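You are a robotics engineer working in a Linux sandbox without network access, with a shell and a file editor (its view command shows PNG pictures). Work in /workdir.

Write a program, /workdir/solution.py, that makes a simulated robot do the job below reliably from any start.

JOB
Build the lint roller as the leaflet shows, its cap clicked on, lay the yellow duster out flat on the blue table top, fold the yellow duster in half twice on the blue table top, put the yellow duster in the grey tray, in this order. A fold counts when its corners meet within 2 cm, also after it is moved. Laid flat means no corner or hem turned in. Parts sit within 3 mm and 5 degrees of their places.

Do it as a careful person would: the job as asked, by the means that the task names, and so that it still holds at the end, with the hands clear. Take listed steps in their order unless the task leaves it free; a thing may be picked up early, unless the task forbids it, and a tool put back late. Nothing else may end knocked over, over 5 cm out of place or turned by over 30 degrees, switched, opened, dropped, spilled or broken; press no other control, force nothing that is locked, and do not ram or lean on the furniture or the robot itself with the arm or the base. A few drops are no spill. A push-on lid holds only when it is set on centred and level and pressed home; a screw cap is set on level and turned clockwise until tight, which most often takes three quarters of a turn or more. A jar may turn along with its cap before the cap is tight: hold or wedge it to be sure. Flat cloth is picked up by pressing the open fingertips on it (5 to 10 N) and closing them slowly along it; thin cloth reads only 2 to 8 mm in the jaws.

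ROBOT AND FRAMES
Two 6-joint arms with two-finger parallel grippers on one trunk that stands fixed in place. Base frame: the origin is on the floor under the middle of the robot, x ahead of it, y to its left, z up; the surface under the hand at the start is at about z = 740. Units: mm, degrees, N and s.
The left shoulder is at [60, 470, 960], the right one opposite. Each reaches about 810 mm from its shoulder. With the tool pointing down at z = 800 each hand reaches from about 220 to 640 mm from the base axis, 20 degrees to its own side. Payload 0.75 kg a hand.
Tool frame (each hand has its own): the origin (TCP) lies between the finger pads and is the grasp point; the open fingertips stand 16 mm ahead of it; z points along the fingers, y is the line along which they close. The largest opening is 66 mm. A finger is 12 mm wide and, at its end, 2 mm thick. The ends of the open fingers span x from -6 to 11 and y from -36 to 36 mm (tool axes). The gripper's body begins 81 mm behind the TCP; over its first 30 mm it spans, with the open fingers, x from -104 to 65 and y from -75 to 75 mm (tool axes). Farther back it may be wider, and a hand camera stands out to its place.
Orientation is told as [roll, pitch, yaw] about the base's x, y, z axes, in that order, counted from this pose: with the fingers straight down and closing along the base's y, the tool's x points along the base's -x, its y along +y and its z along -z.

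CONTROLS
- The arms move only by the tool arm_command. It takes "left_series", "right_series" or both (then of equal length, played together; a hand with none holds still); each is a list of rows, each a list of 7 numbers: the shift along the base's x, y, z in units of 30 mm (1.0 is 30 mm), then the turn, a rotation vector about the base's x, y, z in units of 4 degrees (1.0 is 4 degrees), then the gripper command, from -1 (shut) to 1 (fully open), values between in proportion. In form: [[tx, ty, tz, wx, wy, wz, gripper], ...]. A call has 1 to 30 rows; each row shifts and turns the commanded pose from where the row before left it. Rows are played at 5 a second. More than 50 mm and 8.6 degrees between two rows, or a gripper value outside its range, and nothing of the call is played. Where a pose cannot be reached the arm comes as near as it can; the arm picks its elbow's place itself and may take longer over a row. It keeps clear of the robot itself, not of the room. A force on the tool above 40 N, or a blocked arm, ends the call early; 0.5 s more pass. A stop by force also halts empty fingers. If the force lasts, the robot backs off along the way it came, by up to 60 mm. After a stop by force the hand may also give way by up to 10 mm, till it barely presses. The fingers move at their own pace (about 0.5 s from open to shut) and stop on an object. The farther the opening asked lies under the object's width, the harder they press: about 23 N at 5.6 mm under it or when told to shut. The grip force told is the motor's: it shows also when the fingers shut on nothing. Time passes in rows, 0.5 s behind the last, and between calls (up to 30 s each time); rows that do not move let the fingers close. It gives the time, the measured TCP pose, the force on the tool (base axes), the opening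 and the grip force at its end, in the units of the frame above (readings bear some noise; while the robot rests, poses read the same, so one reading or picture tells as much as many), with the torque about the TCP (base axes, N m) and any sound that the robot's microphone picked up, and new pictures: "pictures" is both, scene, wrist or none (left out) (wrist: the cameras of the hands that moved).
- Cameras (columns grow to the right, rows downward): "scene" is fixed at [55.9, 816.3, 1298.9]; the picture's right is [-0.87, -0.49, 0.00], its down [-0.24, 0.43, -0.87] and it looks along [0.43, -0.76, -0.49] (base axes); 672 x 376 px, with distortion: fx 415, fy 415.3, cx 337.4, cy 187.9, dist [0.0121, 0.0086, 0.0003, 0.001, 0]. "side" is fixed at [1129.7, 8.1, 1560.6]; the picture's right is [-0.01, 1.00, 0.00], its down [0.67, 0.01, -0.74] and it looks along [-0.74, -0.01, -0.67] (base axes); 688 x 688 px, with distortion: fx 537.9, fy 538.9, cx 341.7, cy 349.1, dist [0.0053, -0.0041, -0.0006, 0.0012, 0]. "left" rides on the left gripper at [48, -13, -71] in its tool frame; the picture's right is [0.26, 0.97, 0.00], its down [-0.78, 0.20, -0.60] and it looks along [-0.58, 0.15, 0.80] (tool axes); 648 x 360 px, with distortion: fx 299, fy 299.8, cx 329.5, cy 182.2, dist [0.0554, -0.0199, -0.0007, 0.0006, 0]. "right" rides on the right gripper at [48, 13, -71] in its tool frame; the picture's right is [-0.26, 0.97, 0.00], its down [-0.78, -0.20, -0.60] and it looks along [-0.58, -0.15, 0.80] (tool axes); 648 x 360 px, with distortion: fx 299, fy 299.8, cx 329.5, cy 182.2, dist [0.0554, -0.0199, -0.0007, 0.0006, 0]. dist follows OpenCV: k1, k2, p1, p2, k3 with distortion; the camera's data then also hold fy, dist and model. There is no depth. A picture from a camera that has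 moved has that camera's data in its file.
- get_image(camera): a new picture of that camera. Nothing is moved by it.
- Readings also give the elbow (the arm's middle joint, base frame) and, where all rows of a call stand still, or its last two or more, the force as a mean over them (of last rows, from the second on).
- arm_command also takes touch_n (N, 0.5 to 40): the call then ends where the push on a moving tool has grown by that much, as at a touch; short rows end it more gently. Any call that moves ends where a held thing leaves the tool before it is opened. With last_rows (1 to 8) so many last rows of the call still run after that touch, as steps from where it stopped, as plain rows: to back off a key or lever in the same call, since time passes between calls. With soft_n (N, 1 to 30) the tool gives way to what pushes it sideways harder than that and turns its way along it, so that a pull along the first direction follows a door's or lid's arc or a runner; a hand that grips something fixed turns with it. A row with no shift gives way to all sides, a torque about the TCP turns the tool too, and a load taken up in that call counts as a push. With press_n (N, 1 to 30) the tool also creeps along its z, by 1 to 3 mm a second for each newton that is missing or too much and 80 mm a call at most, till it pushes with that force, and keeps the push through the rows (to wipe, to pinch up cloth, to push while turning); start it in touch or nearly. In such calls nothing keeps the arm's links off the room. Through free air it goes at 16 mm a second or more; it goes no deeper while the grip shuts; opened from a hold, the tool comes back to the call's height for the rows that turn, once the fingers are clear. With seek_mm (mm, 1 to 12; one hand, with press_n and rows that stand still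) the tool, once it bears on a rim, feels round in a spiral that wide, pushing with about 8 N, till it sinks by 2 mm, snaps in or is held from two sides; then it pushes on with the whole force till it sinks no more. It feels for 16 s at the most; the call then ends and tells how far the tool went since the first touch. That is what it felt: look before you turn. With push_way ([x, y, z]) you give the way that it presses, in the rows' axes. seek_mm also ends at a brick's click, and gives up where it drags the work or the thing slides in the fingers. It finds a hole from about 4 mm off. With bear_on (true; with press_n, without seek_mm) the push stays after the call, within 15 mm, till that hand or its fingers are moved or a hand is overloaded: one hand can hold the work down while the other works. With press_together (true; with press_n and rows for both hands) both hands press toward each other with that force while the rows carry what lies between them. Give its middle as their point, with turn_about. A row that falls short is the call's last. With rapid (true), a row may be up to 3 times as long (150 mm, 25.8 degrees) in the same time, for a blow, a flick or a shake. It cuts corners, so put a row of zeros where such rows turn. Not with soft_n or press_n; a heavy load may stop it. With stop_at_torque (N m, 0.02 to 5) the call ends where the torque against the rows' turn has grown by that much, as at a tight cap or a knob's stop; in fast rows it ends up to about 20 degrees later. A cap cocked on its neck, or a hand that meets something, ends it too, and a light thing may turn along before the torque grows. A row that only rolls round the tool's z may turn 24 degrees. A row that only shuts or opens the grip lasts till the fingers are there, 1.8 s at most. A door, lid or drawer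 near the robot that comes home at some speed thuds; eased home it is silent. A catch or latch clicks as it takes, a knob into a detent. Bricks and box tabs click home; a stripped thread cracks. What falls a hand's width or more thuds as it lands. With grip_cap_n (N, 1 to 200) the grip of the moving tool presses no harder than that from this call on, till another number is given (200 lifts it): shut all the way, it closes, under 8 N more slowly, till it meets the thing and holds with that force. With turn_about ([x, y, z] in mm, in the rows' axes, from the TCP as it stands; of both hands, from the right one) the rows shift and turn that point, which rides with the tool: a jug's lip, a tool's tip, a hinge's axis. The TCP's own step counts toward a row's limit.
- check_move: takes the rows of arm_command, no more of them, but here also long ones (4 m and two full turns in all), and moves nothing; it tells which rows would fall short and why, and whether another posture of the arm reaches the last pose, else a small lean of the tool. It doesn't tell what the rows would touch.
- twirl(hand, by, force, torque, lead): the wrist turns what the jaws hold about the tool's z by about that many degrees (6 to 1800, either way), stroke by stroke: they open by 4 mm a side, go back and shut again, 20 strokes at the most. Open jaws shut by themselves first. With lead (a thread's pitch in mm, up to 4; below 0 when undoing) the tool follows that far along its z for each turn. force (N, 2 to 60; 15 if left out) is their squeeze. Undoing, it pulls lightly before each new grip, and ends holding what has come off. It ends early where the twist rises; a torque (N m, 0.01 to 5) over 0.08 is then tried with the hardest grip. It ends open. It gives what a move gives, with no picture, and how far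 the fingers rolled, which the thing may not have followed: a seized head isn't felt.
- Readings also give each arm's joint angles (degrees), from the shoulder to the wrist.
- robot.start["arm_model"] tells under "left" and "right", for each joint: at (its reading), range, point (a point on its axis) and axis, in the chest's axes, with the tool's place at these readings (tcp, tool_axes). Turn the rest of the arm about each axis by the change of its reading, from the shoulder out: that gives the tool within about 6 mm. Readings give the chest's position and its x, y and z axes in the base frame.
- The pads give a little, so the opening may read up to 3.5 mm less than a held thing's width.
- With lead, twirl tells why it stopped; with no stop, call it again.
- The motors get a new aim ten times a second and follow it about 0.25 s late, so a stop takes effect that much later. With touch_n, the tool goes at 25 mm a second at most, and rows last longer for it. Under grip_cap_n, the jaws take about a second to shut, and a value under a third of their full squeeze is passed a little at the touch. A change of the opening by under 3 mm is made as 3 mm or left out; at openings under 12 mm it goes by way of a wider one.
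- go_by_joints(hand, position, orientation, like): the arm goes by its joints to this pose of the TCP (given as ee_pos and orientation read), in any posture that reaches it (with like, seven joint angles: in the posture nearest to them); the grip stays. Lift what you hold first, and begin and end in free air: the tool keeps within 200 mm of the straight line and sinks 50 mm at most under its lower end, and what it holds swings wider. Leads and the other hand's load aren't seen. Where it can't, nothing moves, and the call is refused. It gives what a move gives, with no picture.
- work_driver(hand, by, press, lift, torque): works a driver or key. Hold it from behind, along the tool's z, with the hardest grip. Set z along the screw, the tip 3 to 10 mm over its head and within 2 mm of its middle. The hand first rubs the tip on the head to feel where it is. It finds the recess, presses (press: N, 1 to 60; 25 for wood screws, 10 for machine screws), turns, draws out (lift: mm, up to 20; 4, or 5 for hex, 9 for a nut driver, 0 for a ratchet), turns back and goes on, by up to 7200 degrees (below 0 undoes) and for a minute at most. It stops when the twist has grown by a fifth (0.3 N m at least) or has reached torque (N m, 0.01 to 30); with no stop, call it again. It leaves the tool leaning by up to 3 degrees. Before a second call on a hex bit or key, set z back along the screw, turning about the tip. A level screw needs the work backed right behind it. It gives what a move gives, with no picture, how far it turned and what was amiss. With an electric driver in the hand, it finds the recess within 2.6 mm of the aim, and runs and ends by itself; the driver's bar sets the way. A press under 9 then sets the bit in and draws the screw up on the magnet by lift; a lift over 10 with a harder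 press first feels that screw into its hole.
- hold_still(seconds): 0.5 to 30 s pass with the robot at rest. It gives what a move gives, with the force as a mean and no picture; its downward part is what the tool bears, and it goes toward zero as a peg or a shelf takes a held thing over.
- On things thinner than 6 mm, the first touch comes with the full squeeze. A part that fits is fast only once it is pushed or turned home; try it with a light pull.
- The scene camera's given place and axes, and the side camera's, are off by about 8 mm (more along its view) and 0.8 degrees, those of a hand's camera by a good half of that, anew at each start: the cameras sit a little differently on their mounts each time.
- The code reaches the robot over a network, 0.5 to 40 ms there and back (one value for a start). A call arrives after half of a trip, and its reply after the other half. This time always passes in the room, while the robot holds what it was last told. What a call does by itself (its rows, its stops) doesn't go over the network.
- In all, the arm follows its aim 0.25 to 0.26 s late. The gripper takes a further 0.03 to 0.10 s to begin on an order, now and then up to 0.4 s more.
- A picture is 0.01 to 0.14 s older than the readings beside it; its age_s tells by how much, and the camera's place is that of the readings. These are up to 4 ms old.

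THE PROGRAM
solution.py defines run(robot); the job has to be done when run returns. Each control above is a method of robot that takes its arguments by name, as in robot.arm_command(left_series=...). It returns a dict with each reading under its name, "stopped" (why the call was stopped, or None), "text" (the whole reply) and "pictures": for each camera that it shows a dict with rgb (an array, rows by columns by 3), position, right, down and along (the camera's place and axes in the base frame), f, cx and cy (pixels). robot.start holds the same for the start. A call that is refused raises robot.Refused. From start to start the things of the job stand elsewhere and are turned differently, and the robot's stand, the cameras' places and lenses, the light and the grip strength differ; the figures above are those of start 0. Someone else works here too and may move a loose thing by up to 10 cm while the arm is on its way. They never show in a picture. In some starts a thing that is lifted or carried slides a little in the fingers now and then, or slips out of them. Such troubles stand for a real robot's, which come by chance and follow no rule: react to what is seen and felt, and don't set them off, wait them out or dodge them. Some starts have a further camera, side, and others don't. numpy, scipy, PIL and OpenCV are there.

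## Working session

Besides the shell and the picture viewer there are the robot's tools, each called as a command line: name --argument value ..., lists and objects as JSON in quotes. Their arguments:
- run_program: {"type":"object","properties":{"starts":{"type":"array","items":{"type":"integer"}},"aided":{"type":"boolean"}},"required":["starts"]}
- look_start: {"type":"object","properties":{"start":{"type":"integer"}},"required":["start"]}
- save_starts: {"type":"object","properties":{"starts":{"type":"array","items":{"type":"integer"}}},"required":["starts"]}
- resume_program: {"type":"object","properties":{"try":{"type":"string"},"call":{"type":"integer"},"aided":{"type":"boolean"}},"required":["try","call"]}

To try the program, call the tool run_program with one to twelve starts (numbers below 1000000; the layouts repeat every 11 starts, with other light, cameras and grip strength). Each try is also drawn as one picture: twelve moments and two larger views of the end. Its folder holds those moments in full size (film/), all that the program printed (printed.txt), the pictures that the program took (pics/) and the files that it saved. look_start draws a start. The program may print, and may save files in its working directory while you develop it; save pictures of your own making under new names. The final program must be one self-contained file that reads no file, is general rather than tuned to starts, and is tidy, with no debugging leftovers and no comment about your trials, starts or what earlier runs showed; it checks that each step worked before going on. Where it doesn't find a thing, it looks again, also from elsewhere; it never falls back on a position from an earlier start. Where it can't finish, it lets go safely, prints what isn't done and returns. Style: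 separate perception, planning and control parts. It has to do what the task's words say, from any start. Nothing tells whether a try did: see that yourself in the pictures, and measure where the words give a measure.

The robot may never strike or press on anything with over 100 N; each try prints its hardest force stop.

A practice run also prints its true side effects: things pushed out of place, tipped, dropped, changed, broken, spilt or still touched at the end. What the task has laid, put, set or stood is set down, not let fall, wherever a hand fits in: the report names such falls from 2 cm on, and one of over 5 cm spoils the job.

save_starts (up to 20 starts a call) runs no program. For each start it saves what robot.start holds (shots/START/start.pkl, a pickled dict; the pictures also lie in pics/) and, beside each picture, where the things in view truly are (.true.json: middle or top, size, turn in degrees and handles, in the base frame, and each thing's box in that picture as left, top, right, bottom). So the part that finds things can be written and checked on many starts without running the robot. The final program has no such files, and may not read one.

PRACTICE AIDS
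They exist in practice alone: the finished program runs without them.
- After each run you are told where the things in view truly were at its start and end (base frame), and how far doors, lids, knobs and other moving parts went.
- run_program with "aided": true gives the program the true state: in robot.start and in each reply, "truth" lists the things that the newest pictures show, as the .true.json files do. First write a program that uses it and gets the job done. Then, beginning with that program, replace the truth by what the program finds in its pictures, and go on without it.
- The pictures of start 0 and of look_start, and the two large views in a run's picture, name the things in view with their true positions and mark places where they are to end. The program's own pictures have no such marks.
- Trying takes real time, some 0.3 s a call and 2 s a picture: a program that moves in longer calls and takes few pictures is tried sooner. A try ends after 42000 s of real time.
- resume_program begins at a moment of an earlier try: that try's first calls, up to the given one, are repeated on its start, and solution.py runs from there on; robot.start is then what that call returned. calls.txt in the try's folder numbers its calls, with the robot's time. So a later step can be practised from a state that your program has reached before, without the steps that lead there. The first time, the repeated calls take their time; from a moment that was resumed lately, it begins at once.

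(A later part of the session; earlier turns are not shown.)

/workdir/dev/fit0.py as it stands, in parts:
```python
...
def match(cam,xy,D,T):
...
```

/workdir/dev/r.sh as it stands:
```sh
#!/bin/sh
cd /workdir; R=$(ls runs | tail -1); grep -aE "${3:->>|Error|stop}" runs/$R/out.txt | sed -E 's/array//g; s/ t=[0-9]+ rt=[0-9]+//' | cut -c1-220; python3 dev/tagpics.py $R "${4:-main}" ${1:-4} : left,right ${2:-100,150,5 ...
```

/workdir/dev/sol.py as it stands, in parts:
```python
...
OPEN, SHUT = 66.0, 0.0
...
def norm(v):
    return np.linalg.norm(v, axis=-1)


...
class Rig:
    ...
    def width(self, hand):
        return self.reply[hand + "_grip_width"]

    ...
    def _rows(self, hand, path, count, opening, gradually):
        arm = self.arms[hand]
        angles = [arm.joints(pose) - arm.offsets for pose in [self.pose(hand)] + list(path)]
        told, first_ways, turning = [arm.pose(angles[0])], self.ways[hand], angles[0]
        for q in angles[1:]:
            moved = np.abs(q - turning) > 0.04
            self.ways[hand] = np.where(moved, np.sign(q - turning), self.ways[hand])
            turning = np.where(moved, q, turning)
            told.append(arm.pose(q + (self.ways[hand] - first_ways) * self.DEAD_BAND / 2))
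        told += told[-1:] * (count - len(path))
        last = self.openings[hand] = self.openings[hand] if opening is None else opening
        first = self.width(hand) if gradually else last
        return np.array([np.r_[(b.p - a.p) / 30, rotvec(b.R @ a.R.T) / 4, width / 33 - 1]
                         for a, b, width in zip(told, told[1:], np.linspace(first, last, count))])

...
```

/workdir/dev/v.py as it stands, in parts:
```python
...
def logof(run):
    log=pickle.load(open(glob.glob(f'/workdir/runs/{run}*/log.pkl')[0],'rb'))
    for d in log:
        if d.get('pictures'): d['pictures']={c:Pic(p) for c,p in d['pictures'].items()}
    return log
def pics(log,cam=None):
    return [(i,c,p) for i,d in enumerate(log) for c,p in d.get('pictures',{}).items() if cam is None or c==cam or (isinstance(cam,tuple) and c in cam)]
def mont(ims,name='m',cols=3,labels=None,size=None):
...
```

```bash
cd /workdir && python3 - <<'EOF'
import sys; sys.path.insert(0,'dev'); from ed import *
sub('f_control',"first = self.width(hand) if gradually else last","first = np.clip(self.width(hand), SHUT, OPEN) if gradually else last")
EOF
grep -n "^OPEN\|^SHUT\|OPEN, SHUT\|SHUT, OPEN" src/*.py; for s in 77 82 84; do echo == $s; sed -n '/=FOLD2/,$p' runs/113_start$s/out.txt | grep -av "GAPS" | sed -E 's/array//g; s/ t=[0-9]+ rt=[0-9]+//' | cut -c1-250; done; cat dev/tagpics.py
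```

```text
src/a_geometry.py:22:OPEN, SHUT = 66.0, 0.0
src/f_control.py:51:        first = np.clip(self.width(hand), SHUT, OPEN) if gradually else last
== 77
[1018] =FOLD2 [[452, 5, 742], [448, 12, 741], [445, 15, 742], [449, 7, 743]] open 0.26 top 762.0 
[1020] closeup
[1020] DONE 3
[1026] tray [ 386. -386.  770.] 0
[1031] RECT (175.0, 175.0) sides [176.2 172.9 176.8 177.9] faults [5.7 3.6] [[452, 5, 742], [448, 12, 741], [445, 15, 742], [449, 7, 743]] open 0.26 top 762.0 
[1046] packet turned [[319, -10, 742], [312, -14, 741], [308, -16, 742], [317, -13, 743]] open 0.26 top 762.0 
[1051] RECT (175.0, 175.0) sides [177.7 175.4 174.7 176. ] faults [5.1 3.5] [[319, -10, 742], [312, -14, 741], [308, -16, 742], [317, -13, 743]] open 0.26 top 762.0 
[1057] level right 3.3:-10
[1060]   gathered [3.4] [([ 387.8, -162.4,  743.7])]
[1066] scooped 3.1 [[304, -17, 742], [298, -22, 741], [290, -33, 741], [300, -20, 743]] open 0.24 top 774.0 
[1069] in [[297, -305, 746], [294, -307, 745], [279, -327, 745], [292, -308, 747]] open 0.25 top 789.0 
[1076] RECT (175.0, 175.0) sides [172.1 171.8 194.1 179.2] faults [18.1 11.6] [[297, -304, 746], [295, -306, 745], [279, -325, 745], [292, -306, 747]] open 0.27 top 766.0 
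[1076] INTRAY [[ -79.1  -93.5]
 [  91.4  -70.4]
 [  79.3  101. ]
 [-113.9   82.3]]
[1077] =END [[297, -304, 746], [295, -306, 745], [279, -325, 745], [292, -306, 747]] open 0.27 top 766.0 
[1079] closeup
[1079] DONE 4
== 82
[1361] =FOLD2 [[463, 4, 754], [464, 6, 747], [470, -5, 744], [472, -1, 745]] open 0.26 top 761.0 
[1363] closeup
[1363] DONE 3
[1369] tray [ 342. -342.  770.] 0
[1374] RECT (175.0, 175.0) sides [177.3 171.7 182.  178.8] faults [7.  3.7] [[463, 4, 754], [464, 6, 747], [470, -5, 744], [472, -1, 745]] open 0.26 top 761.0 
[1389] packet turned [[278, 28, 755], [279, 31, 747], [289, 36, 744], [286, 38, 745]] open 0.27 top 762.0 
[1394] RECT (175.0, 175.0) sides [178.2 174.6 173.2 180.5] faults [8.4 2.8] [[278, 28, 755], [279, 31, 747], [289, 36, 744], [286, 38, 745]] open 0.27 top 762.0 
[1403] level right 4.2:-50 3.3:6
[1406]   gathered [4.6] [([ 346.9, -121.8,  743.7])]
[1412] scooped 3.8 [[267, 20, 753], [269, 23, 746], [279, 29, 744], [275, 30, 746]] open 0.23 top 776.0 
[1415] in [[230, -288, 757], [239, -272, 751], [246, -270, 750], [241, -271, 752]] open 0.23 top 794.0 
[1422] RECT (175.0, 175.0) sides [172.5 172.4 186.6 176.2] faults [12.1  6.9] [[230, -286, 757], [239, -271, 751], [246, -269, 750], [241, -270, 752]] open 0.26 top 768.0 
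[1422] INTRAY [[ -84.4  -99.4]
 [  86.8  -79. ]
 [  73.9   92.9]
 [-111.8   74.7]]
[1423] =END [[230, -286, 757], [239, -271, 751], [246, -269, 750], [241, -270, 752]] open 0.26 top 768.0 
[1425] closeup
[1425] DONE 4
== 84
[963] =FOLD2 [[422, 1, 747], [419, -5, 746], [421, -2, 741], [406, 11, 752]] open 0.26 top 764.0 
[965] closeup
[965] DONE 3
[971] tray [ 390. -490.  770.] 0
[976] RECT (175.0, 175.0) sides [169.2 179.8 174.8 184. ] faults [14.9  8.7] [[422, 1, 747], [419, -5, 746], [421, -2, 741], [406, 11, 752]] open 0.26 top 764.0 
[991] packet turned [[298, -125, 748], [305, -127, 746], [301, -126, 741], [291, -144, 752]] open 0.26 top 764.0 
[996] RECT (175.0, 175.0) sides [181.  166.1 179.9 175.9] faults [13.3  7.7] [[298, -125, 748], [305, -127, 746], [301, -126, 741], [291, -144, 752]] open 0.26 top 764.0 
[1006] level right 3.3:26 4.2:-47 3.6:11
[1009]   gathered [8.3] [([ 388.1, -263.8,  743.5])]
[1015] scooped 6.8 [[291, -127, 748], [298, -126, 747], [294, -124, 741], [286, -145, 752]] open 0.24 top 778.0 
[1018] in [[316, -398, 754], [325, -394, 757], [319, -391, 745], [311, -410, 756]] open 0.24 top 786.0 
[1025] RECT (175.0, 175.0) sides [174.4 158.7 183.7 180.9] faults [8.2 5.3] [[316, -399, 754], [325, -395, 757], [318, -392, 745], [311, -411, 755]] open 0.25 top 772.0 
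[1025] INTRAY [[-83.7 -82.8]
 [ 90.5 -75.3]
 [105.9  82.7]
 [-77.1  97.9]]
[1026] =END [[316, -399, 754], [325, -395, 757], [318, -392, 745], [311, -411, 755]] open 0.25 top 772.0 
[1028] closeup
[1028] DONE 4
import sys,glob,re; sys.path.insert(0,'/workdir/dev')
from v import *
# usage: runglob tagregex cols [lo hi per run] [cams]
pat,key,cols=sys.argv[1],sys.argv[2],int(sys.argv[3]); sl=eval('np.s_['+(sys.argv[4] if len(sys.argv)>4 else ':')+']'); cams=(sys.argv[5] if len(sys.argv)>5 else 'left,right').split(',')
ims=[];lab=[]
for d in sorted(glob.glob(f'/workdir/runs/{pat}')):
    log=logof(d.split('/')[-1]); got=[]
    for k in cams:
        got+=[(log[i]['n'],c,p) for i,c,p in pics(log,k) if re.search(key,log[i]['tag'])]
    for n,c,p in sorted(got,key=lambda g:g[0])[sl]:
        im=np.asarray(p['rgb']); im=(255*(im[::-1,::-1]/255.)**0.7).astype(np.uint8) if c in('left','right') else im[150:450,80:620] if c=='side' else im
        ims.append(im); lab.append(f'{d.split("start")[1]}:{n}{c[0]}')
if len(sys.argv)>6: x0,y0,x1,y1=eval(sys.argv[6]); ims=[i[y0:y1,x0:x1] for i in ims]; w=1620//cols; mont(ims,cols=cols,labels=lab,size=(w,w*(y1-y0)//(x1-x0))); sys.exit()
w=1620//cols; mont(ims,cols=cols,labels=lab,size=(w,w*5//9)); print(lab)
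```

```bash
cd /workdir && python3 dev/tagpics.py '113_start[78][7924]' 'closeup' 4 : right
```

```text
['77:1020r', '77:1079r', '79:1470r', '79:1527r', '82:1363r', '82:1425r', '84:965r', '84:1028r', '87:1126r', '87:1185r']
```

View /workdir/view/m.png

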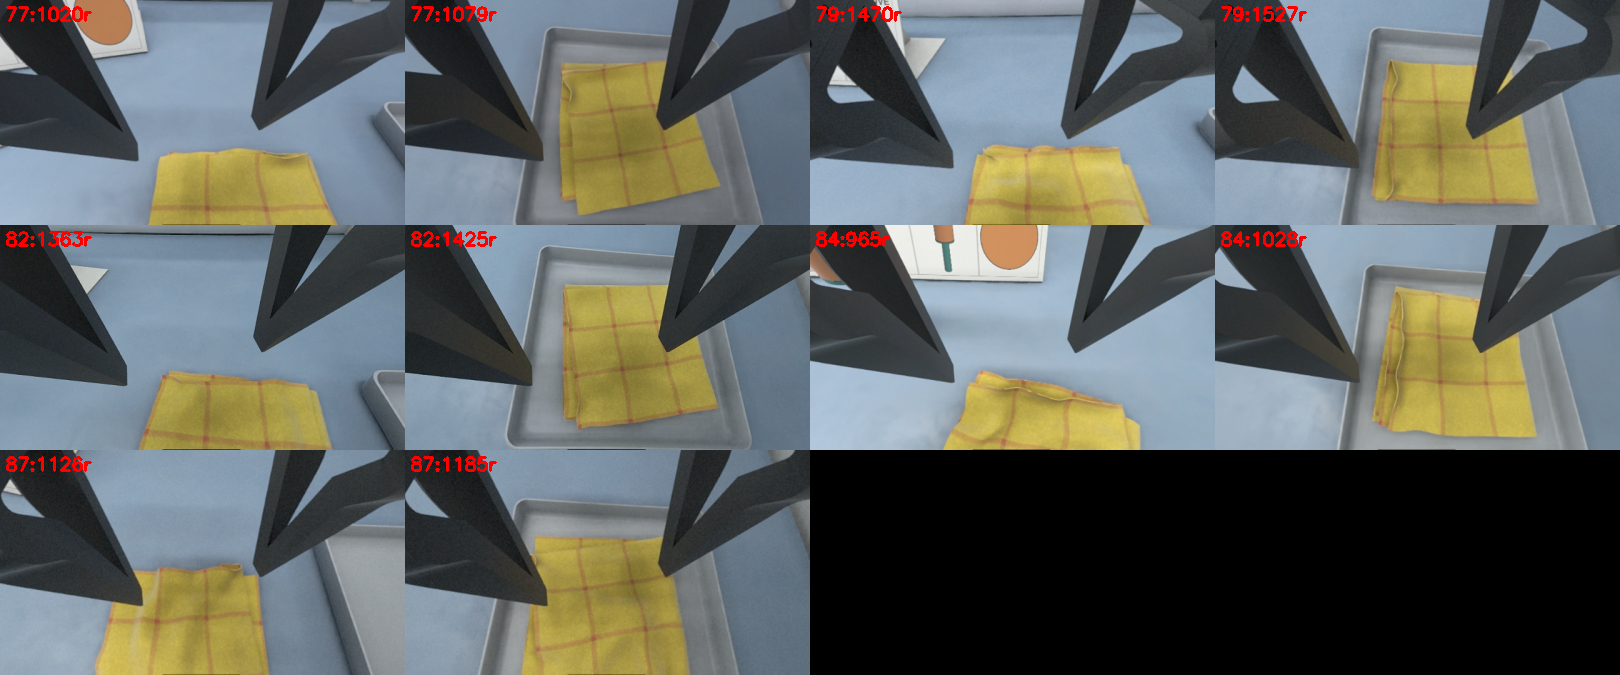

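```bash
cd /workdir && python3 dev/tagpics.py '113_start[78][7924]' '^put_in_tray|put_in_tray.look$|put_in_tray' 4 : right >/dev/null; python3 - <<'EOF'
import sys; sys.path.insert(0,'/workdir/dev')
from v import *
ims=[];lab=[]
for s in (77,79,82,84):
    log=logof(f'113_start{s}')
    got=[(log[i]['n'],c,p,log[i]['tag']) for k in ('right','side','scene') for i,c,p in pics(log,k) if 'put_in_tray' in log[i]['tag'] and 'gaze' not in log[i]['tag'] and 'tour' not in log[i]['tag'] and 'rectangle' not in log[i]['tag'] and 'closeup' not in log[i]['tag'] and 'turn_packet' not in log[i]['tag']]
    for n,c,p,t in sorted(got,key=lambda g:g[0]):
        im=np.asarray(p['rgb']); print(s,n,c,t)
        ims.append(im[::-1,::-1][120:360,110:540] if c=='right' else im[250:400,60:330] if c=='side' else im[130:230,300:480]); lab.append(f'{s}:{n}')
mont(ims,cols=4,labels=lab,size=(405,226))
EOF
```

```text
77 1058 right main/do_job/put_in_tray/look/play
77 1065 right main/do_job/put_in_tray/look/play
77 1066 side main/do_job/put_in_tray/gaps/duster
77 1069 side main/do_job/put_in_tray/gaps/duster
79 1506 right main/do_job/put_in_tray/look/play
79 1513 right main/do_job/put_in_tray/look/play
79 1514 side main/do_job/put_in_tray/gaps/duster
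79 1517 side main/do_job/put_in_tray/gaps/duster
82 1404 right main/do_job/put_in_tray/look/play
82 1411 right main/do_job/put_in_tray/look/play
82 1412 side main/do_job/put_in_tray/gaps/duster
82 1415 side main/do_job/put_in_tray/gaps/duster
84 1007 right main/do_job/put_in_tray/look/play
84 1014 right main/do_job/put_in_tray/look/play
84 1015 side main/do_job/put_in_tray/gaps/duster
84 1018 side main/do_job/put_in_tray/gaps/duster
```

View /workdir/view/m.png

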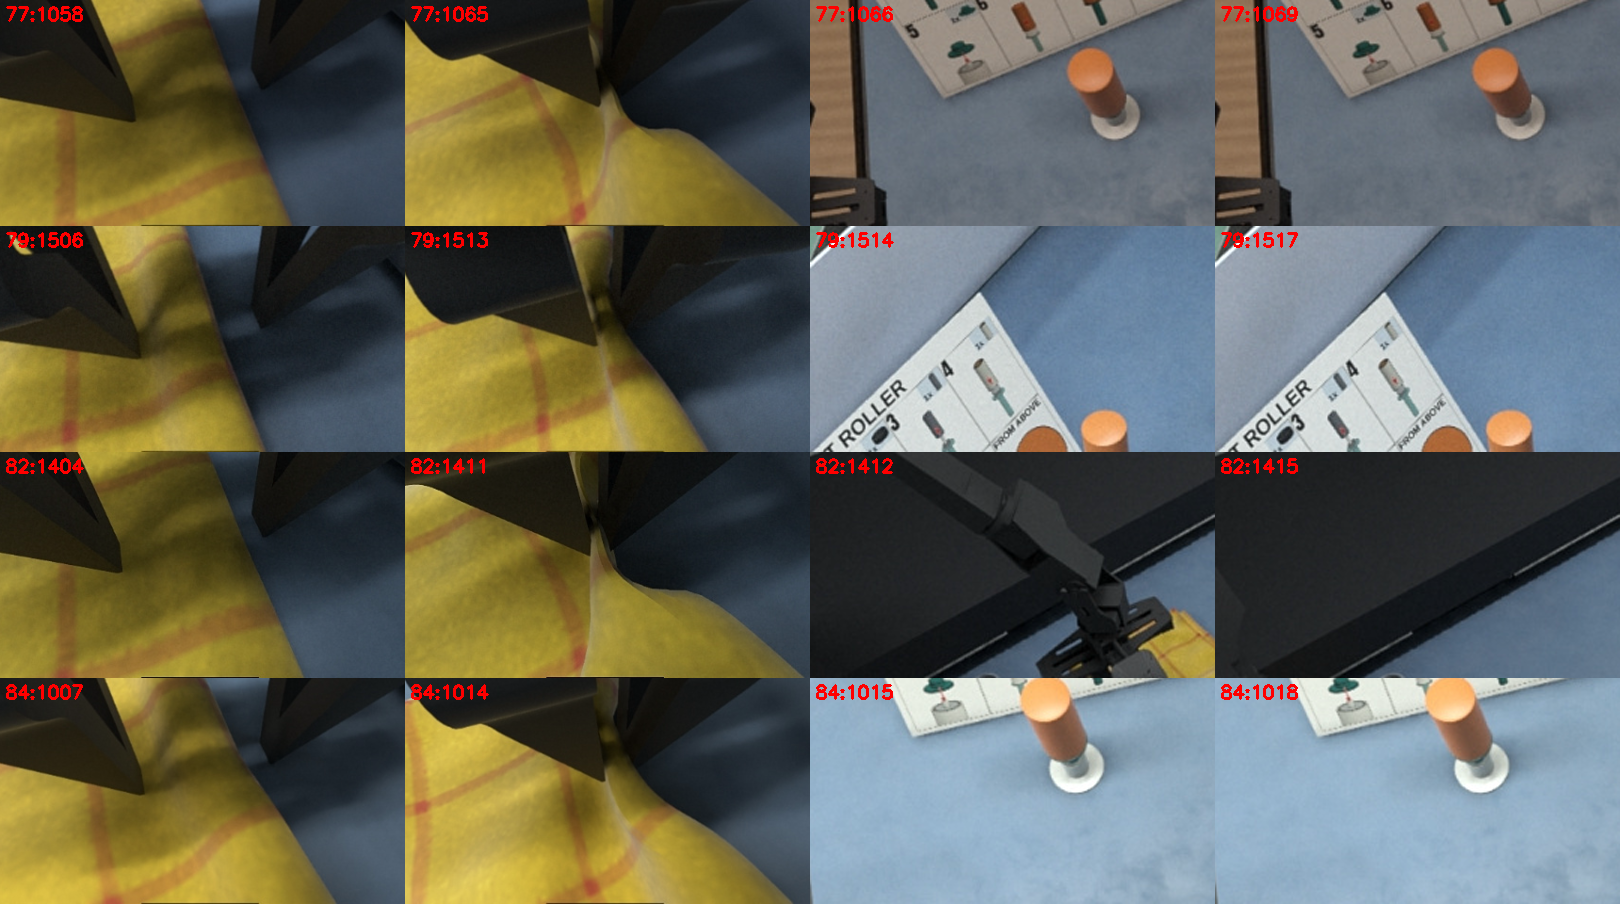

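```bash
cd /workdir && python3 - <<'EOF'
import sys; sys.path.insert(0,'/workdir/dev')
from v import *
log=logof('113_start81'); e=log[400]; print(e.keys(), e['tag'], [k for k in e['r']] if 'r' in e else '')
EOF
cat dev/v.py | head -40; sed -n '/hang \[/,$p' runs/113_start81/out.txt | sed -E 's/array//g; s/ rt=[0-9]+//' | cut -c1-200 | head -50
```

```text
dict_keys(['stopped', 'time_s', 'left_ee_pos', 'left_orientation', 'left_force', 'left_mean force', 'left_ft_torque', 'left_grip_width', 'left_finger_force', 'left_joint angles', 'left_elbow', 'right_ee_pos', 'right_orientation', 'right_force', 'right_mean force', 'right_ft_torque', 'right_grip_width', 'right_finger_force', 'right_joint angles', 'right_elbow', "left joints allow a turn about the tool's z of", 'chest position', 'chest axes', 'truth', 'pictures', 'call', 'n', 'kw', 'tag', 'arms']) draw_out/take_tip/gaze/look/play 
import pickle,cv2,numpy as np,glob,sys
class Pic(dict):
    def __getitem__(s,k):
        v=dict.__getitem__(s,k)
        return cv2.imdecode(v,1) if k=='rgb' and np.ndim(v)<3 else v
def logof(run):
    log=pickle.load(open(glob.glob(f'/workdir/runs/{run}*/log.pkl')[0],'rb'))
    for d in log:
        if d.get('pictures'): d['pictures']={c:Pic(p) for c,p in d['pictures'].items()}
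    return log
def pics(log,cam=None):
    return [(i,c,p) for i,d in enumerate(log) for c,p in d.get('pictures',{}).items() if cam is None or c==cam or (isinstance(cam,tuple) and c in cam)]
def mont(ims,name='m',cols=3,labels=None,size=None):
    ims=[np.ascontiguousarray(i).copy() for i in ims]
    if size is None: size=(ims[0].shape[1],ims[0].shape[0])
    ims=[cv2.resize(i,size,interpolation=cv2.INTER_AREA if i.shape[1]>size[0] else cv2.INTER_CUBIC) for i in ims]
    ims=[np.dstack([i]*3) if i.ndim==2 else i for i in ims]
    if labels is not None:
        for i,l in zip(ims,labels): cv2.putText(i,str(l),(5,20),0,0.6,(255,0,0),2)
    while len(ims)%cols: ims.append(np.zeros_like(ims[0]))
    m=np.vstack([np.hstack(ims[i:i+cols]) for i in range(0,len(ims),cols)])
    cv2.imwrite(f'/workdir/view/{name}.png',m[...,::-1])
def view_of(d,h):
    import sol
    a=sol.Arm(h); a.offsets=d['arms'][h][0]; a.mount=sol.Pose(*d['arms'][h][1])
    return sol.View(a,d['pictures'][h],d)
def draw(v,bodies,scale=3,crop=None,others=(),flats=False):
    import sol
    im=cv2.resize(v.rgb,None,fx=scale,fy=scale,interpolation=cv2.INTER_CUBIC)
    im=(255*(im/255.)**0.7).astype(np.uint8)
    for b,c in zip(bodies,[(255,0,0),(0,255,0),(0,0,255),(255,255,0),(255,0,255)]):
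        p,_=sol.outline(v,b,others,flats)
        for u in v.project(b.pose.to_world(p)): cv2.circle(im,tuple(int(x) for x in (u+.5)*scale),1,c,-1)
    im=im[::-1,::-1]
    if crop: im=im[crop[1]*scale:crop[3]*scale,crop[0]*scale:crop[2]*scale]
    return im
def ck(path):
    import sol
    st=pickle.load(open('/workdir/runs/'+path,'rb'))
    f=lambda x:(sol.Body(x[1],sol.Pose(*x[2])) if x[0]=='B' else sol.Pose(*x[1])) if isinstance(x,tuple) else x
[392] t=491 hang [[350, 163, 907], [403, 130, 942], [341, 56, 1159], [396, 75, 1125]] open 0.1 top 1268.0 
[394] t=498 drawn 270 [[303, 86, 742], [415, -21, 745], [300, -271, 745], [338, -166, 741]] open 0.3 top 855.0 
[411] t=526   gathered [2.5] [([289.8,  47.4, 743.2])]
[415] t=528 pinch left [292.  55.] az -38 lean 0 [ 1.3 -3.5  3.3] F 5.82 w 2.4
[439] t=551   pulls 378 [ 9.4  9.4  9.4  9.2  8.5  8.5  8.5  8.9  9.2  9.4 10.6 10.6]
[440] t=551 taut 372 [[370, 197, 1116], [406, 20, 881], [366, -237, 1032], [412, -98, 1006]] open 0.15 top 1146.0 
[442] t=557 toward [[248, 170, 754], [518, 48, 745], [319, -217, 743], [400, -76, 786]] open 0.5 top 786.0 
[460] t=594   gathered [2.2] [([496.5,  60.5, 746. ])]
[464] t=597 pinch right [494.  53.] az 49 lean 32 [1.  1.4 5.8] F 8.65 w 2.2
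[475] t=610   pulls 272 [11.5 11.4 11.1 11.1 11.5 11.5 12.1 13.8 15.4]
[476] t=610 taut 266 [[363, 138, 1109], [392, -139, 1124], [354, -171, 846], [352, 15, 881]] open 0.09 top 1161.0 
[478] t=616 away [[472, 144, 747], [488, -138, 743], [345, -172, 741], [352, 51, 743]] open 0.41 top 782.0 
[485] t=631 hem [348. 112.] [ 348. -168.] 280
[497] t=653   gathered [2.6] [([ 377.4, -155.4,  743.4])]
[501] t=656 pinch right [ 376. -157.] az 80 lean 0 [2.3 1.4 3.1] F 8.53 w 2.4
[512] t=679   gathered [2.6] [([373.8,  94.9, 743.2])]
[516] t=682 pinch left [376. 100.] az -80 lean 0 [ 0.4 -1.5  3.6] F 9.11 w 2.5
[529] t=695   pulls 291 [ 9.8  9.2  9.   9.2  9.1 11.  11.1  8.8 10.2 11.3 13.2]
[530] t=695 taut 285 [[395, 58, 855], [366, -136, 820], [367, -163, 1113], [359, 109, 1153]] open 0.11 top 1164.0 
[532] t=702 away [[388, 70, 741], [319, -130, 741], [468, -150, 745], [463, 102, 771]] open 0.45 top 792.0 
[539] t=717 hem [370. 108.] [ 324. -128.] 240
Spreading the duster anew: a side of the duster stays turned in.
[540] t=720 DONE 1
[546] t=729 tray [ 390. -338.  770.] 0
[563] t=760   gathered [2.8] [([ 353.2, -119.7,  742.6])]
[567] t=763 pinch right [ 354. -122.] az 82 lean 0 [-2.  -0.8  2.4] F 9.38 w 2.8
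[570] t=771 hang [[352, 128, 943], [342, 107, 1214], [380, 163, 945], [305, 107, 802]] open 0.14 top 1254.0 
[572] t=777 drawn 270 [[414, -86, 741], [310, -278, 827], [384, -6, 746], [227, 73, 742]] open 0.41 top 853.0 
[587] t=804   gathered [3.4] [([266.5,  70.6, 742.8])]
[591] t=806 pinch left [266.  72.] az -81 lean 0 [-0.1  1.4  2.7] F 9.57 w 2.9
[614] t=828   pulls 383 [9.8 8.8 8.8 9.3 8.5 9.5 7.9 8.8 8.3 8.  8.  8.4]
[615] t=828 taut 377 [[375, 21, 903], [367, -186, 1113], [454, 10, 924], [380, 178, 1114]] open 0.18 top 1153.0 
[617] t=834 toward [[469, 20, 742], [241, -148, 746], [451, 57, 745], [248, 137, 746]] open 0.38 top 787.0 
[636] t=868   gathered [3.1] [([460.1,  37.2, 745.3])]
[640] t=871 pinch right [449.  37.] az 31 lean 24 [6.6 3.9 5. ] F 5.1 w 2.3
[653] t=885   pulls 273 [11.6 11.3 11.2 11.1 11.1 11.  11.2 11.2 10.2 12.1 13.5]
[654] t=885 taut 267 [[371, 73, 864], [376, -131, 844], [380, -134, 1155], [365, 125, 1112]] open 0.1 top 1160.0 
[656] t=891 away [[417, 80, 751], [332, -128, 741], [483, -129, 773], [473, 119, 748]] open 0.41 top 785.0 
[663] t=912 hem [380. 134.] [ 336. -126.] 264
[674] t=934   gathered [2.8] [([ 366. , -117.9,  742.8])]
[678] t=937 pinch right [ 366. -121.] az 80 lean 0 [0.9 1.7 2.8] F 8.65 w 2.8
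[690] t=960   gathered [6.2] [([407.3, 110.6, 743.2])]
[694] t=964 pinch left [403. 115.] az -70 lean 0 [ 3.3 -4.6  2.9] F 5.65 w 3.8
[703] t=974   pulls 241 [ 9.1  9.   8.9  8.9 10.4 10.8 12.4]
[704] t=974 taut 235 [[376, 83, 1143], [371, -127, 1110], [412, -83, 839], [377, 70, 872]] open 0.11 top 1152.0 
[706] t=981 away [[476, 86, 768], [469, -129, 745], [366, -89, 741], [419, 116, 755]] open 0.35 top 786.0 
[713] t=997 hem [440. 164.] [368. -94.] 268
Spreading the duster anew: a side of the duster stays turned in.
[714] t=1001 DONE 1
[720] t=1009 tray [ 394. -338.  770.] 0
```

```bash
cd /workdir && cat > dev/story.py <<'EOF'
import sys,glob,re,os; sys.path.insert(0,'/workdir/dev')
from v import *
ims=[];lab=[]
for pat in sys.argv[1].split(','):
  for d in sorted(glob.glob('/workdir/runs/'+pat)):
    ev=[]
    for l in open(d+'/out.txt',errors='replace'):
        if m:=re.match(r'\[(\d+)\].* (toward|away|laid|taut \d+)',l): ev.append((int(m[1]),m[2]))
    fs=sorted((int(f.split('sil_')[1].split('_')[0]),f) for f in glob.glob(d+'/sil_*_over.png'))
    t=''
    for n,e in ev:
        if e.startswith('taut'): t=e[5:]; continue
        if not re.search(sys.argv[2],e): continue
        f=[f for k,f in fs if k>n][:1]
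        if f: ims.append(cv2.imread(f[0])[...,::-1]); lab.append(f'{d[-2:]}:{n} {e[0]}{t}')
sl=eval('np.s_['+(sys.argv[4] if len(sys.argv)>4 else ':')+']'); c=int(sys.argv[3]); w=1620//c
print(len(ims)); mont(ims[sl],cols=c,labels=lab[sl],size=(w,w))
EOF
python3 dev/story.py '113_start81,113_start78,113_start86' 'toward|away' 7 :35
```

```text
35
```

View /workdir/view/m.png

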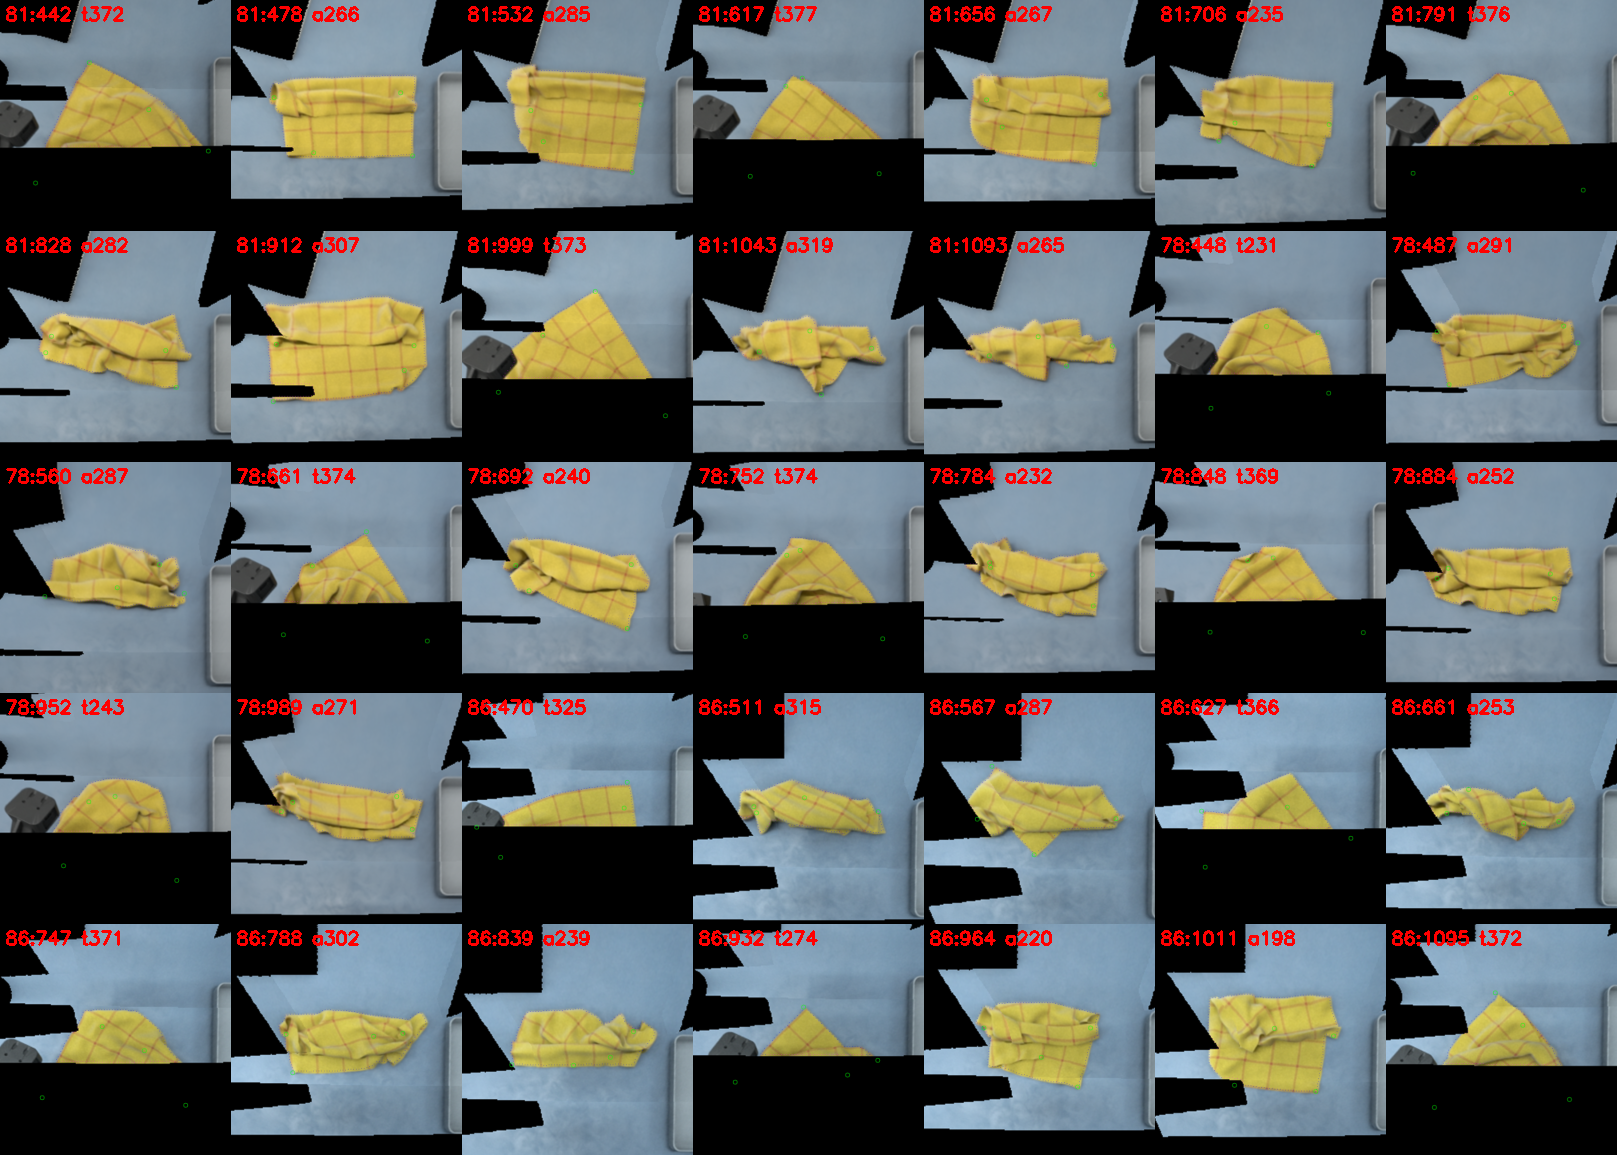

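```bash
cd /workdir && cat > dev/hangs.py <<'EOF'
import sys,glob,re,numpy as np
for pat in sys.argv[1].split(','):
  for d in sorted(glob.glob('/workdir/runs/'+pat)):
    last=None; pin={}; row=''; C=None
    for l in open(d+'/out.txt',errors='replace'):
        m=re.match(r'\[(\d+)\].* (toward|away|drawn|taut \d+).*?(\[\[.*\]\])',l)
        if m:
            C=np.array(eval(m[3]))
            if m[2].startswith('taut'):
                if row: print(row)
                held=[pin[h][0] if h in pin else None for h in('left','right')]
                row=f'{d[-2:]}:{m[1]:>4} after {last:6} {m[2][5:]} '+' '.join(f'{h[0]}:c{pin[h][0]} d{pin[h][1]:3.0f}/{pin[h][2]:3.0f} w{pin[h][3]} az{pin[h][4]:>4}' for h in('left','right') if h in pin)
                low=np.argsort(C[:,2])[:2]; low=low[np.argsort(-C[low,1])]; top=C[np.argsort(C[:,2])[2:],1]
                row+=f' | low {low} y{top.max()-C[low[0],1]:4} {C[low[1],1]-top.min():4} z {C[low,2]}'
            else: last=m[2]
        elif (m:=re.search(r'pinch (\w+) \[\s*(\S+)\s+(\S+?)\s*\] az (\S+).* w (\S+)',l)):
            if C is None or last=='anew': pin[m[1]]=(9,0,0,m[5],m[4]); continue
            ds=np.linalg.norm(C[:,:2]-[float(m[2]),float(m[3])],axis=1); pin[m[1]]=(ds.argmin(),*np.sort(ds)[:2],m[5],m[4])
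        elif m:=re.search(r' hem \[\s*(\S+)\s+(\S+?)\s*\] \[\s*(\S+)\s+(\S+?)\s*\] (\d+)',l):
            if last=='away' and '=>' not in row: row+=f' => H{m[5]} off '+' '.join(f'{np.linalg.norm(C[:,:2]-[float(m[k]),float(m[k+1])],axis=1).min():3.0f}' for k in(1,3))
        elif m:=re.search(r'FLAT\?.*?(\[\[.*\]\])',l): C=np.array(eval(m[1])); last='flat'
        elif 'anew' in l: last='anew'
    print(row)
EOF
python3 dev/hangs.py '107_*,113_*' > /tmp/h.txt; grep "after toward" /tmp/h.txt | cut -c1-150
```

```text
64: 472 after toward 268 l:c0 d 36/100 w2.4 az -55 r:c1 d 27/120 w2.2 az   3 | low [3 2] y -23  -30 z [864 827] => H238 off 101  12
64:1037 after toward 276 l:c1 d 14/ 36 w2.4 az -70 r:c1 d 35/177 w2.2 az -23 | low [3 2] y  25  -53 z [856 863]
65: 443 after toward 234 l:c0 d 27/127 w2.4 az -43 r:c1 d 39/158 w2.7 az -14 | low [3 2] y  68  -59 z [855 825] => H274 off  50  10
66: 439 after toward 192 l:c0 d 38/ 43 w3.7 az -95 r:c3 d 69/129 w2.4 az  -7 | low [3 2] y  26  -97 z [846 947] => H179 off  42 125
66: 558 after toward 281 l:c3 d 36/110 w2.6 az -18 r:c2 d 24/ 52 w2.6 az -40 | low [0 1] y 179    2 z [965 857] => H221 off  74  11
66: 822 after toward 247 l:c3 d 11/ 13 w7.7 az-105 r:c3 d 15/211 w2.4 az  26 | low [1 2] y  -3  -46 z [861 842] => H286 off  16   2
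67: 477 after toward 267 l:c0 d 33/126 w2.4 az -47 r:c1 d 34/164 w2.0 az  35 | low [3 2] y  67  -49 z [848 833] => H289 off  41   7
67:1035 after toward 234 l:c0 d 32/ 63 w2.4 az -68 r:c1 d 33/109 w3.1 az  23 | low [3 2] y  -9  -80 z [815 842]
68: 509 after toward 309 l:c0 d 35/100 w2.4 az -51 r:c1 d 51/155 w2.4 az -13 | low [3 2] y  57  -39 z [830 874] => H274 off  32  71
69: 453 after toward 192 l:c1 d 44/ 89 w9.6 az -79 r:c1 d 36/159 w2.4 az  91 | low [3 2] y  68  -25 z [923 857]
69: 616 after toward 298 l:c3 d 35/ 80 w2.2 az -49 r:c2 d 38/113 w2.4 az  18 | low [0 1] y   6  -13 z [812 835] => H338 off   1  30
70: 477 after toward 213 l:c0 d 50/103 w3.0 az  11 r:c1 d 26/184 w2.7 az  74 | low [3 2] y  57  -23 z [911 848] => H222 off 125   4
70: 647 after toward 297 l:c3 d 27/199 w2.7 az -51 r:c0 d  9/ 36 w2.4 az   3 | low [2 1] y  40  -64 z [819 853] => H352 off   9   6
70:1171 after toward 374 l:c3 d 11/ 31 w2.7 az -43 r:c3 d 20/ 21 w2.7 az  -7 | low [1 3] y 220  162 z [922 883]
72: 549 after toward 291 l:c0 d 31/171 w2.6 az -26 r:c1 d 21/ 98 w2.4 az  10 | low [3 2] y  17  -52 z [821 842] => H345 off   9  11
72:1088 after toward 270 l:c1 d 21/ 49 w2.6 az -73 r:c0 d 21/ 85 w2.6 az  37 | low [2 3] y  19  -45 z [821 841] => H356 off  12  28
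73: 466 after toward 292 l:c0 d 35/ 76 w2.5 az -36 r:c1 d 26/ 73 w2.3 az  36 | low [3 2] y  12  -32 z [822 830] => H352 off  33   4
73:1014 after toward 289 l:c0 d 37/ 78 w2.3 az -41 r:c3 d  9/261 w1.9 az   7 | low [1 2] y  57  -30 z [860 832] => H286 off  49   5
74: 489 after toward 269 l:c0 d 29/135 w2.4 az -38 r:c1 d 30/127 w2.6 az  41 | low [3 2] y 106  -30 z [859 827] => H273 off  57   1
74: 709 after toward 245 l:c0 d 51/ 91 w2.0 az-105 r:c1 d 33/ 86 w2.2 az  45 | low [3 2] y -38  -79 z [798 836] => H350 off   3   3
75: 681 after toward 265 l:c0 d 34/ 41 w3.0 az -67 r:c1 d 25/202 w3.0 az  62 | low [3 2] y -19  -27 z [884 829] => H245 off  93   4
75:1227 after toward 372 l:c2 d 43/ 48 w3.3 az -51 r:c3 d 38/ 41 w3.3 az 115 | low [3 1] y 203  166 z [949 995]
76: 451 after toward 270 l:c0 d 13/ 89 w3.4 az -61 r:c1 d 27/ 91 w2.5 az  43 | low [3 2] y  16   52 z [969 840] => H250 off  32  12
76: 778 after toward 271 l:c0 d 42/138 w2.5 az -90 r:c1 d 36/ 92 w1.7 az -17 | low [3 2] y  31   40 z [979 855] => H270 off  32   8
76: 975 after toward 203 l:c3 d 56/ 63 w5.3 az -50 r:c2 d121/155 w2.2 az -11 | low [1 2] y  31 -190 z [1048 1009]
77: 453 after toward 186 l:c1 d 14/ 15 w2.6 az-100 r:c0 d 78/100 w1.9 az -55 | low [3 2] y  64  -87 z [780 932] => H40 off   9  35
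77: 578 after toward 280 l:c3 d 33/170 w2.4 az -43 r:c0 d 33/ 33 w2.9 az -10 | low [3 1] y-279  -14 z [1106  941] => H320 off  10  43
78: 485 after toward 291 l:c0 d 34/104 w2.2 az -35 r:c1 d 33/110 w2.9 az   5 | low [3 2] y  75    2 z [861 898] => H268 off   5  59
78: 690 after toward 240 l:c0 d  5/140 w4.5 az -68 r:c3 d 36/110 w2.6 az  34 | low [1 2] y  -4  -22 z [885 827] => H265 off  31   3
78: 782 after toward 232 l:c0 d 18/ 80 w3.8 az-131 r:c3 d 32/ 65 w2.6 az  -4 | low [1 2] y   7  -17 z [916 846] => H306 off  49  17
78: 882 after toward 252 l:c1 d 10/ 13 w3.5 az-111 r:c3 d 43/100 w1.9 az -34 | low [1 2] y -23  -21 z [939 856] => H274 off  36  21
78: 987 after toward 271 l:c0 d 22/142 w3.8 az -78 r:c3 d 49/108 w1.9 az -15 | low [1 2] y  12  -36 z [946 900] => H336 off  39  20
79: 606 after toward 273 l:c0 d 22/101 w2.9 az -80 r:c1 d 44/112 w2.3 az  -7 | low [3 2] y  24  -41 z [881 874] => H310 off  14   5
79: 720 after toward 231 l:c0 d 25/ 47 w4.5 az -97 r:c3 d 24/ 30 w1.8 az  -6 | low [3 2] y   3   36 z [896 806] => H125 off 127   4
79: 844 after toward 279 l:c0 d 33/176 w2.8 az-149 r:c1 d 21/ 29 w2.4 az -18 | low [3 2] y -23    8 z [851 865] => H294 off  13  43
81: 476 after toward 266 l:c0 d 33/145 w2.4 az -38 r:c1 d 25/160 w2.2 az  49 | low [3 2] y 123  -32 z [881 846] => H280 off  61   5
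81: 654 after toward 267 l:c3 d 39/141 w2.9 az -81 r:c2 d 20/ 26 w2.3 az  31 | low [0 1] y  52    3 z [864 844] => H264 off  65   4
81: 826 after toward 282 l:c0 d 49/111 w6.1 az -83 r:c3 d 25/ 92 w2.8 az   7 | low [1 2] y -23   13 z [904 869] => H305 off  10   4
81:1041 after toward 319 l:c1 d 22/ 50 w3.6 az -55 r:c2 d 27/128 w2.5 az  34 | low [1 3] y-128  115 z [1053  878] => H319 off  43  42
82: 460 after toward 256 l:c0 d 33/144 w2.5 az -39 r:c1 d 25/ 72 w2.1 az  -7 | low [3 2] y  43  -20 z [815 863] => H288 off   8  47
84: 490 after toward 287 l:c0 d 33/ 71 w2.6 az -55 r:c1 d 15/194 w2.6 az  -3 | low [3 2] y -18  -33 z [857 829] => H345 off   4   3
85: 469 after toward 348 l:c1 d 48/111 w2.5 az-136 r:c2 d 16/ 33 w2.3 az  -7 | low [0 2] y  40  163 z [1000  890] => H251 off  43  85
85: 628 after toward 214 l:c1 d  9/ 88 w4.1 az -85 r:c0 d 31/ 57 w2.8 az -34 | low [2 3] y  26   41 z [885 850] => H152 off  83  18
85: 745 after toward 241 l:c1 d 77/ 85 w2.1 az -94 r:c0 d 35/242 w2.3 az  20 | low [1 3] y  74   60 z [969 842] => H237 off  56  18
85: 857 after toward 344 l:c2 d 43/ 63 w3.0 az -93 r:c0 d 22/193 w2.8 az -35 | low [2 3] y -76   93 z [993 882] => H312 off  80  50
85:1035 after toward 278 l:c2 d 30/ 77 w2.5 az-105 r:c3 d 23/ 36 w2.8 az   9 | low [1 0] y  12   -3 z [891 831] => H308 off  21   1
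86: 509 after toward 315 l:c0 d 26/ 29 w8.1 az -93 r:c3 d 31/ 45 w2.6 az   3 | low [0 2] y  27  158 z [1020  884] => H324 off  33  58
86: 659 after toward 253 l:c1 d 19/117 w7.0 az -57 r:c2 d 50/196 w3.1 az -10 | low [0 3] y  51   64 z [1027  981] => H287 off  25  14
86: 786 after toward 302 l:c1 d 36/ 40 w2.3 az -94 r:c1 d 75/ 75 w2.3 az -21 | low [3 2] y  51  -30 z [856 902] => H246 off   5  72
86: 962 after toward 220 l:c0 d 16/ 99 w2.6 az -86 r:c3 d 34/148 w2.6 az -46 | low [1 2] y 109   -7 z [890 826] => H210 off  81   9
86:1129 after toward 263 l:c1 d 33/144 w2.3 az-136 r:c2 d 32/ 77 w2.3 az  41 | low [0 3] y -29   19 z [852 829]
87: 502 after toward 276 l:c0 d 39/ 78 w2.7 az-143 r:c1 d 22/148 w2.2 az  65 | low [3 2] y  39   26 z [955 830] => H153 off 105  13
87: 623 after toward 284 l:c0 d 30/190 w3.4 az -12 r:c1 d 25/188 w2.2 az  52 | low [3 2] y -24    3 z [910 833] => H226 off 107  12
```

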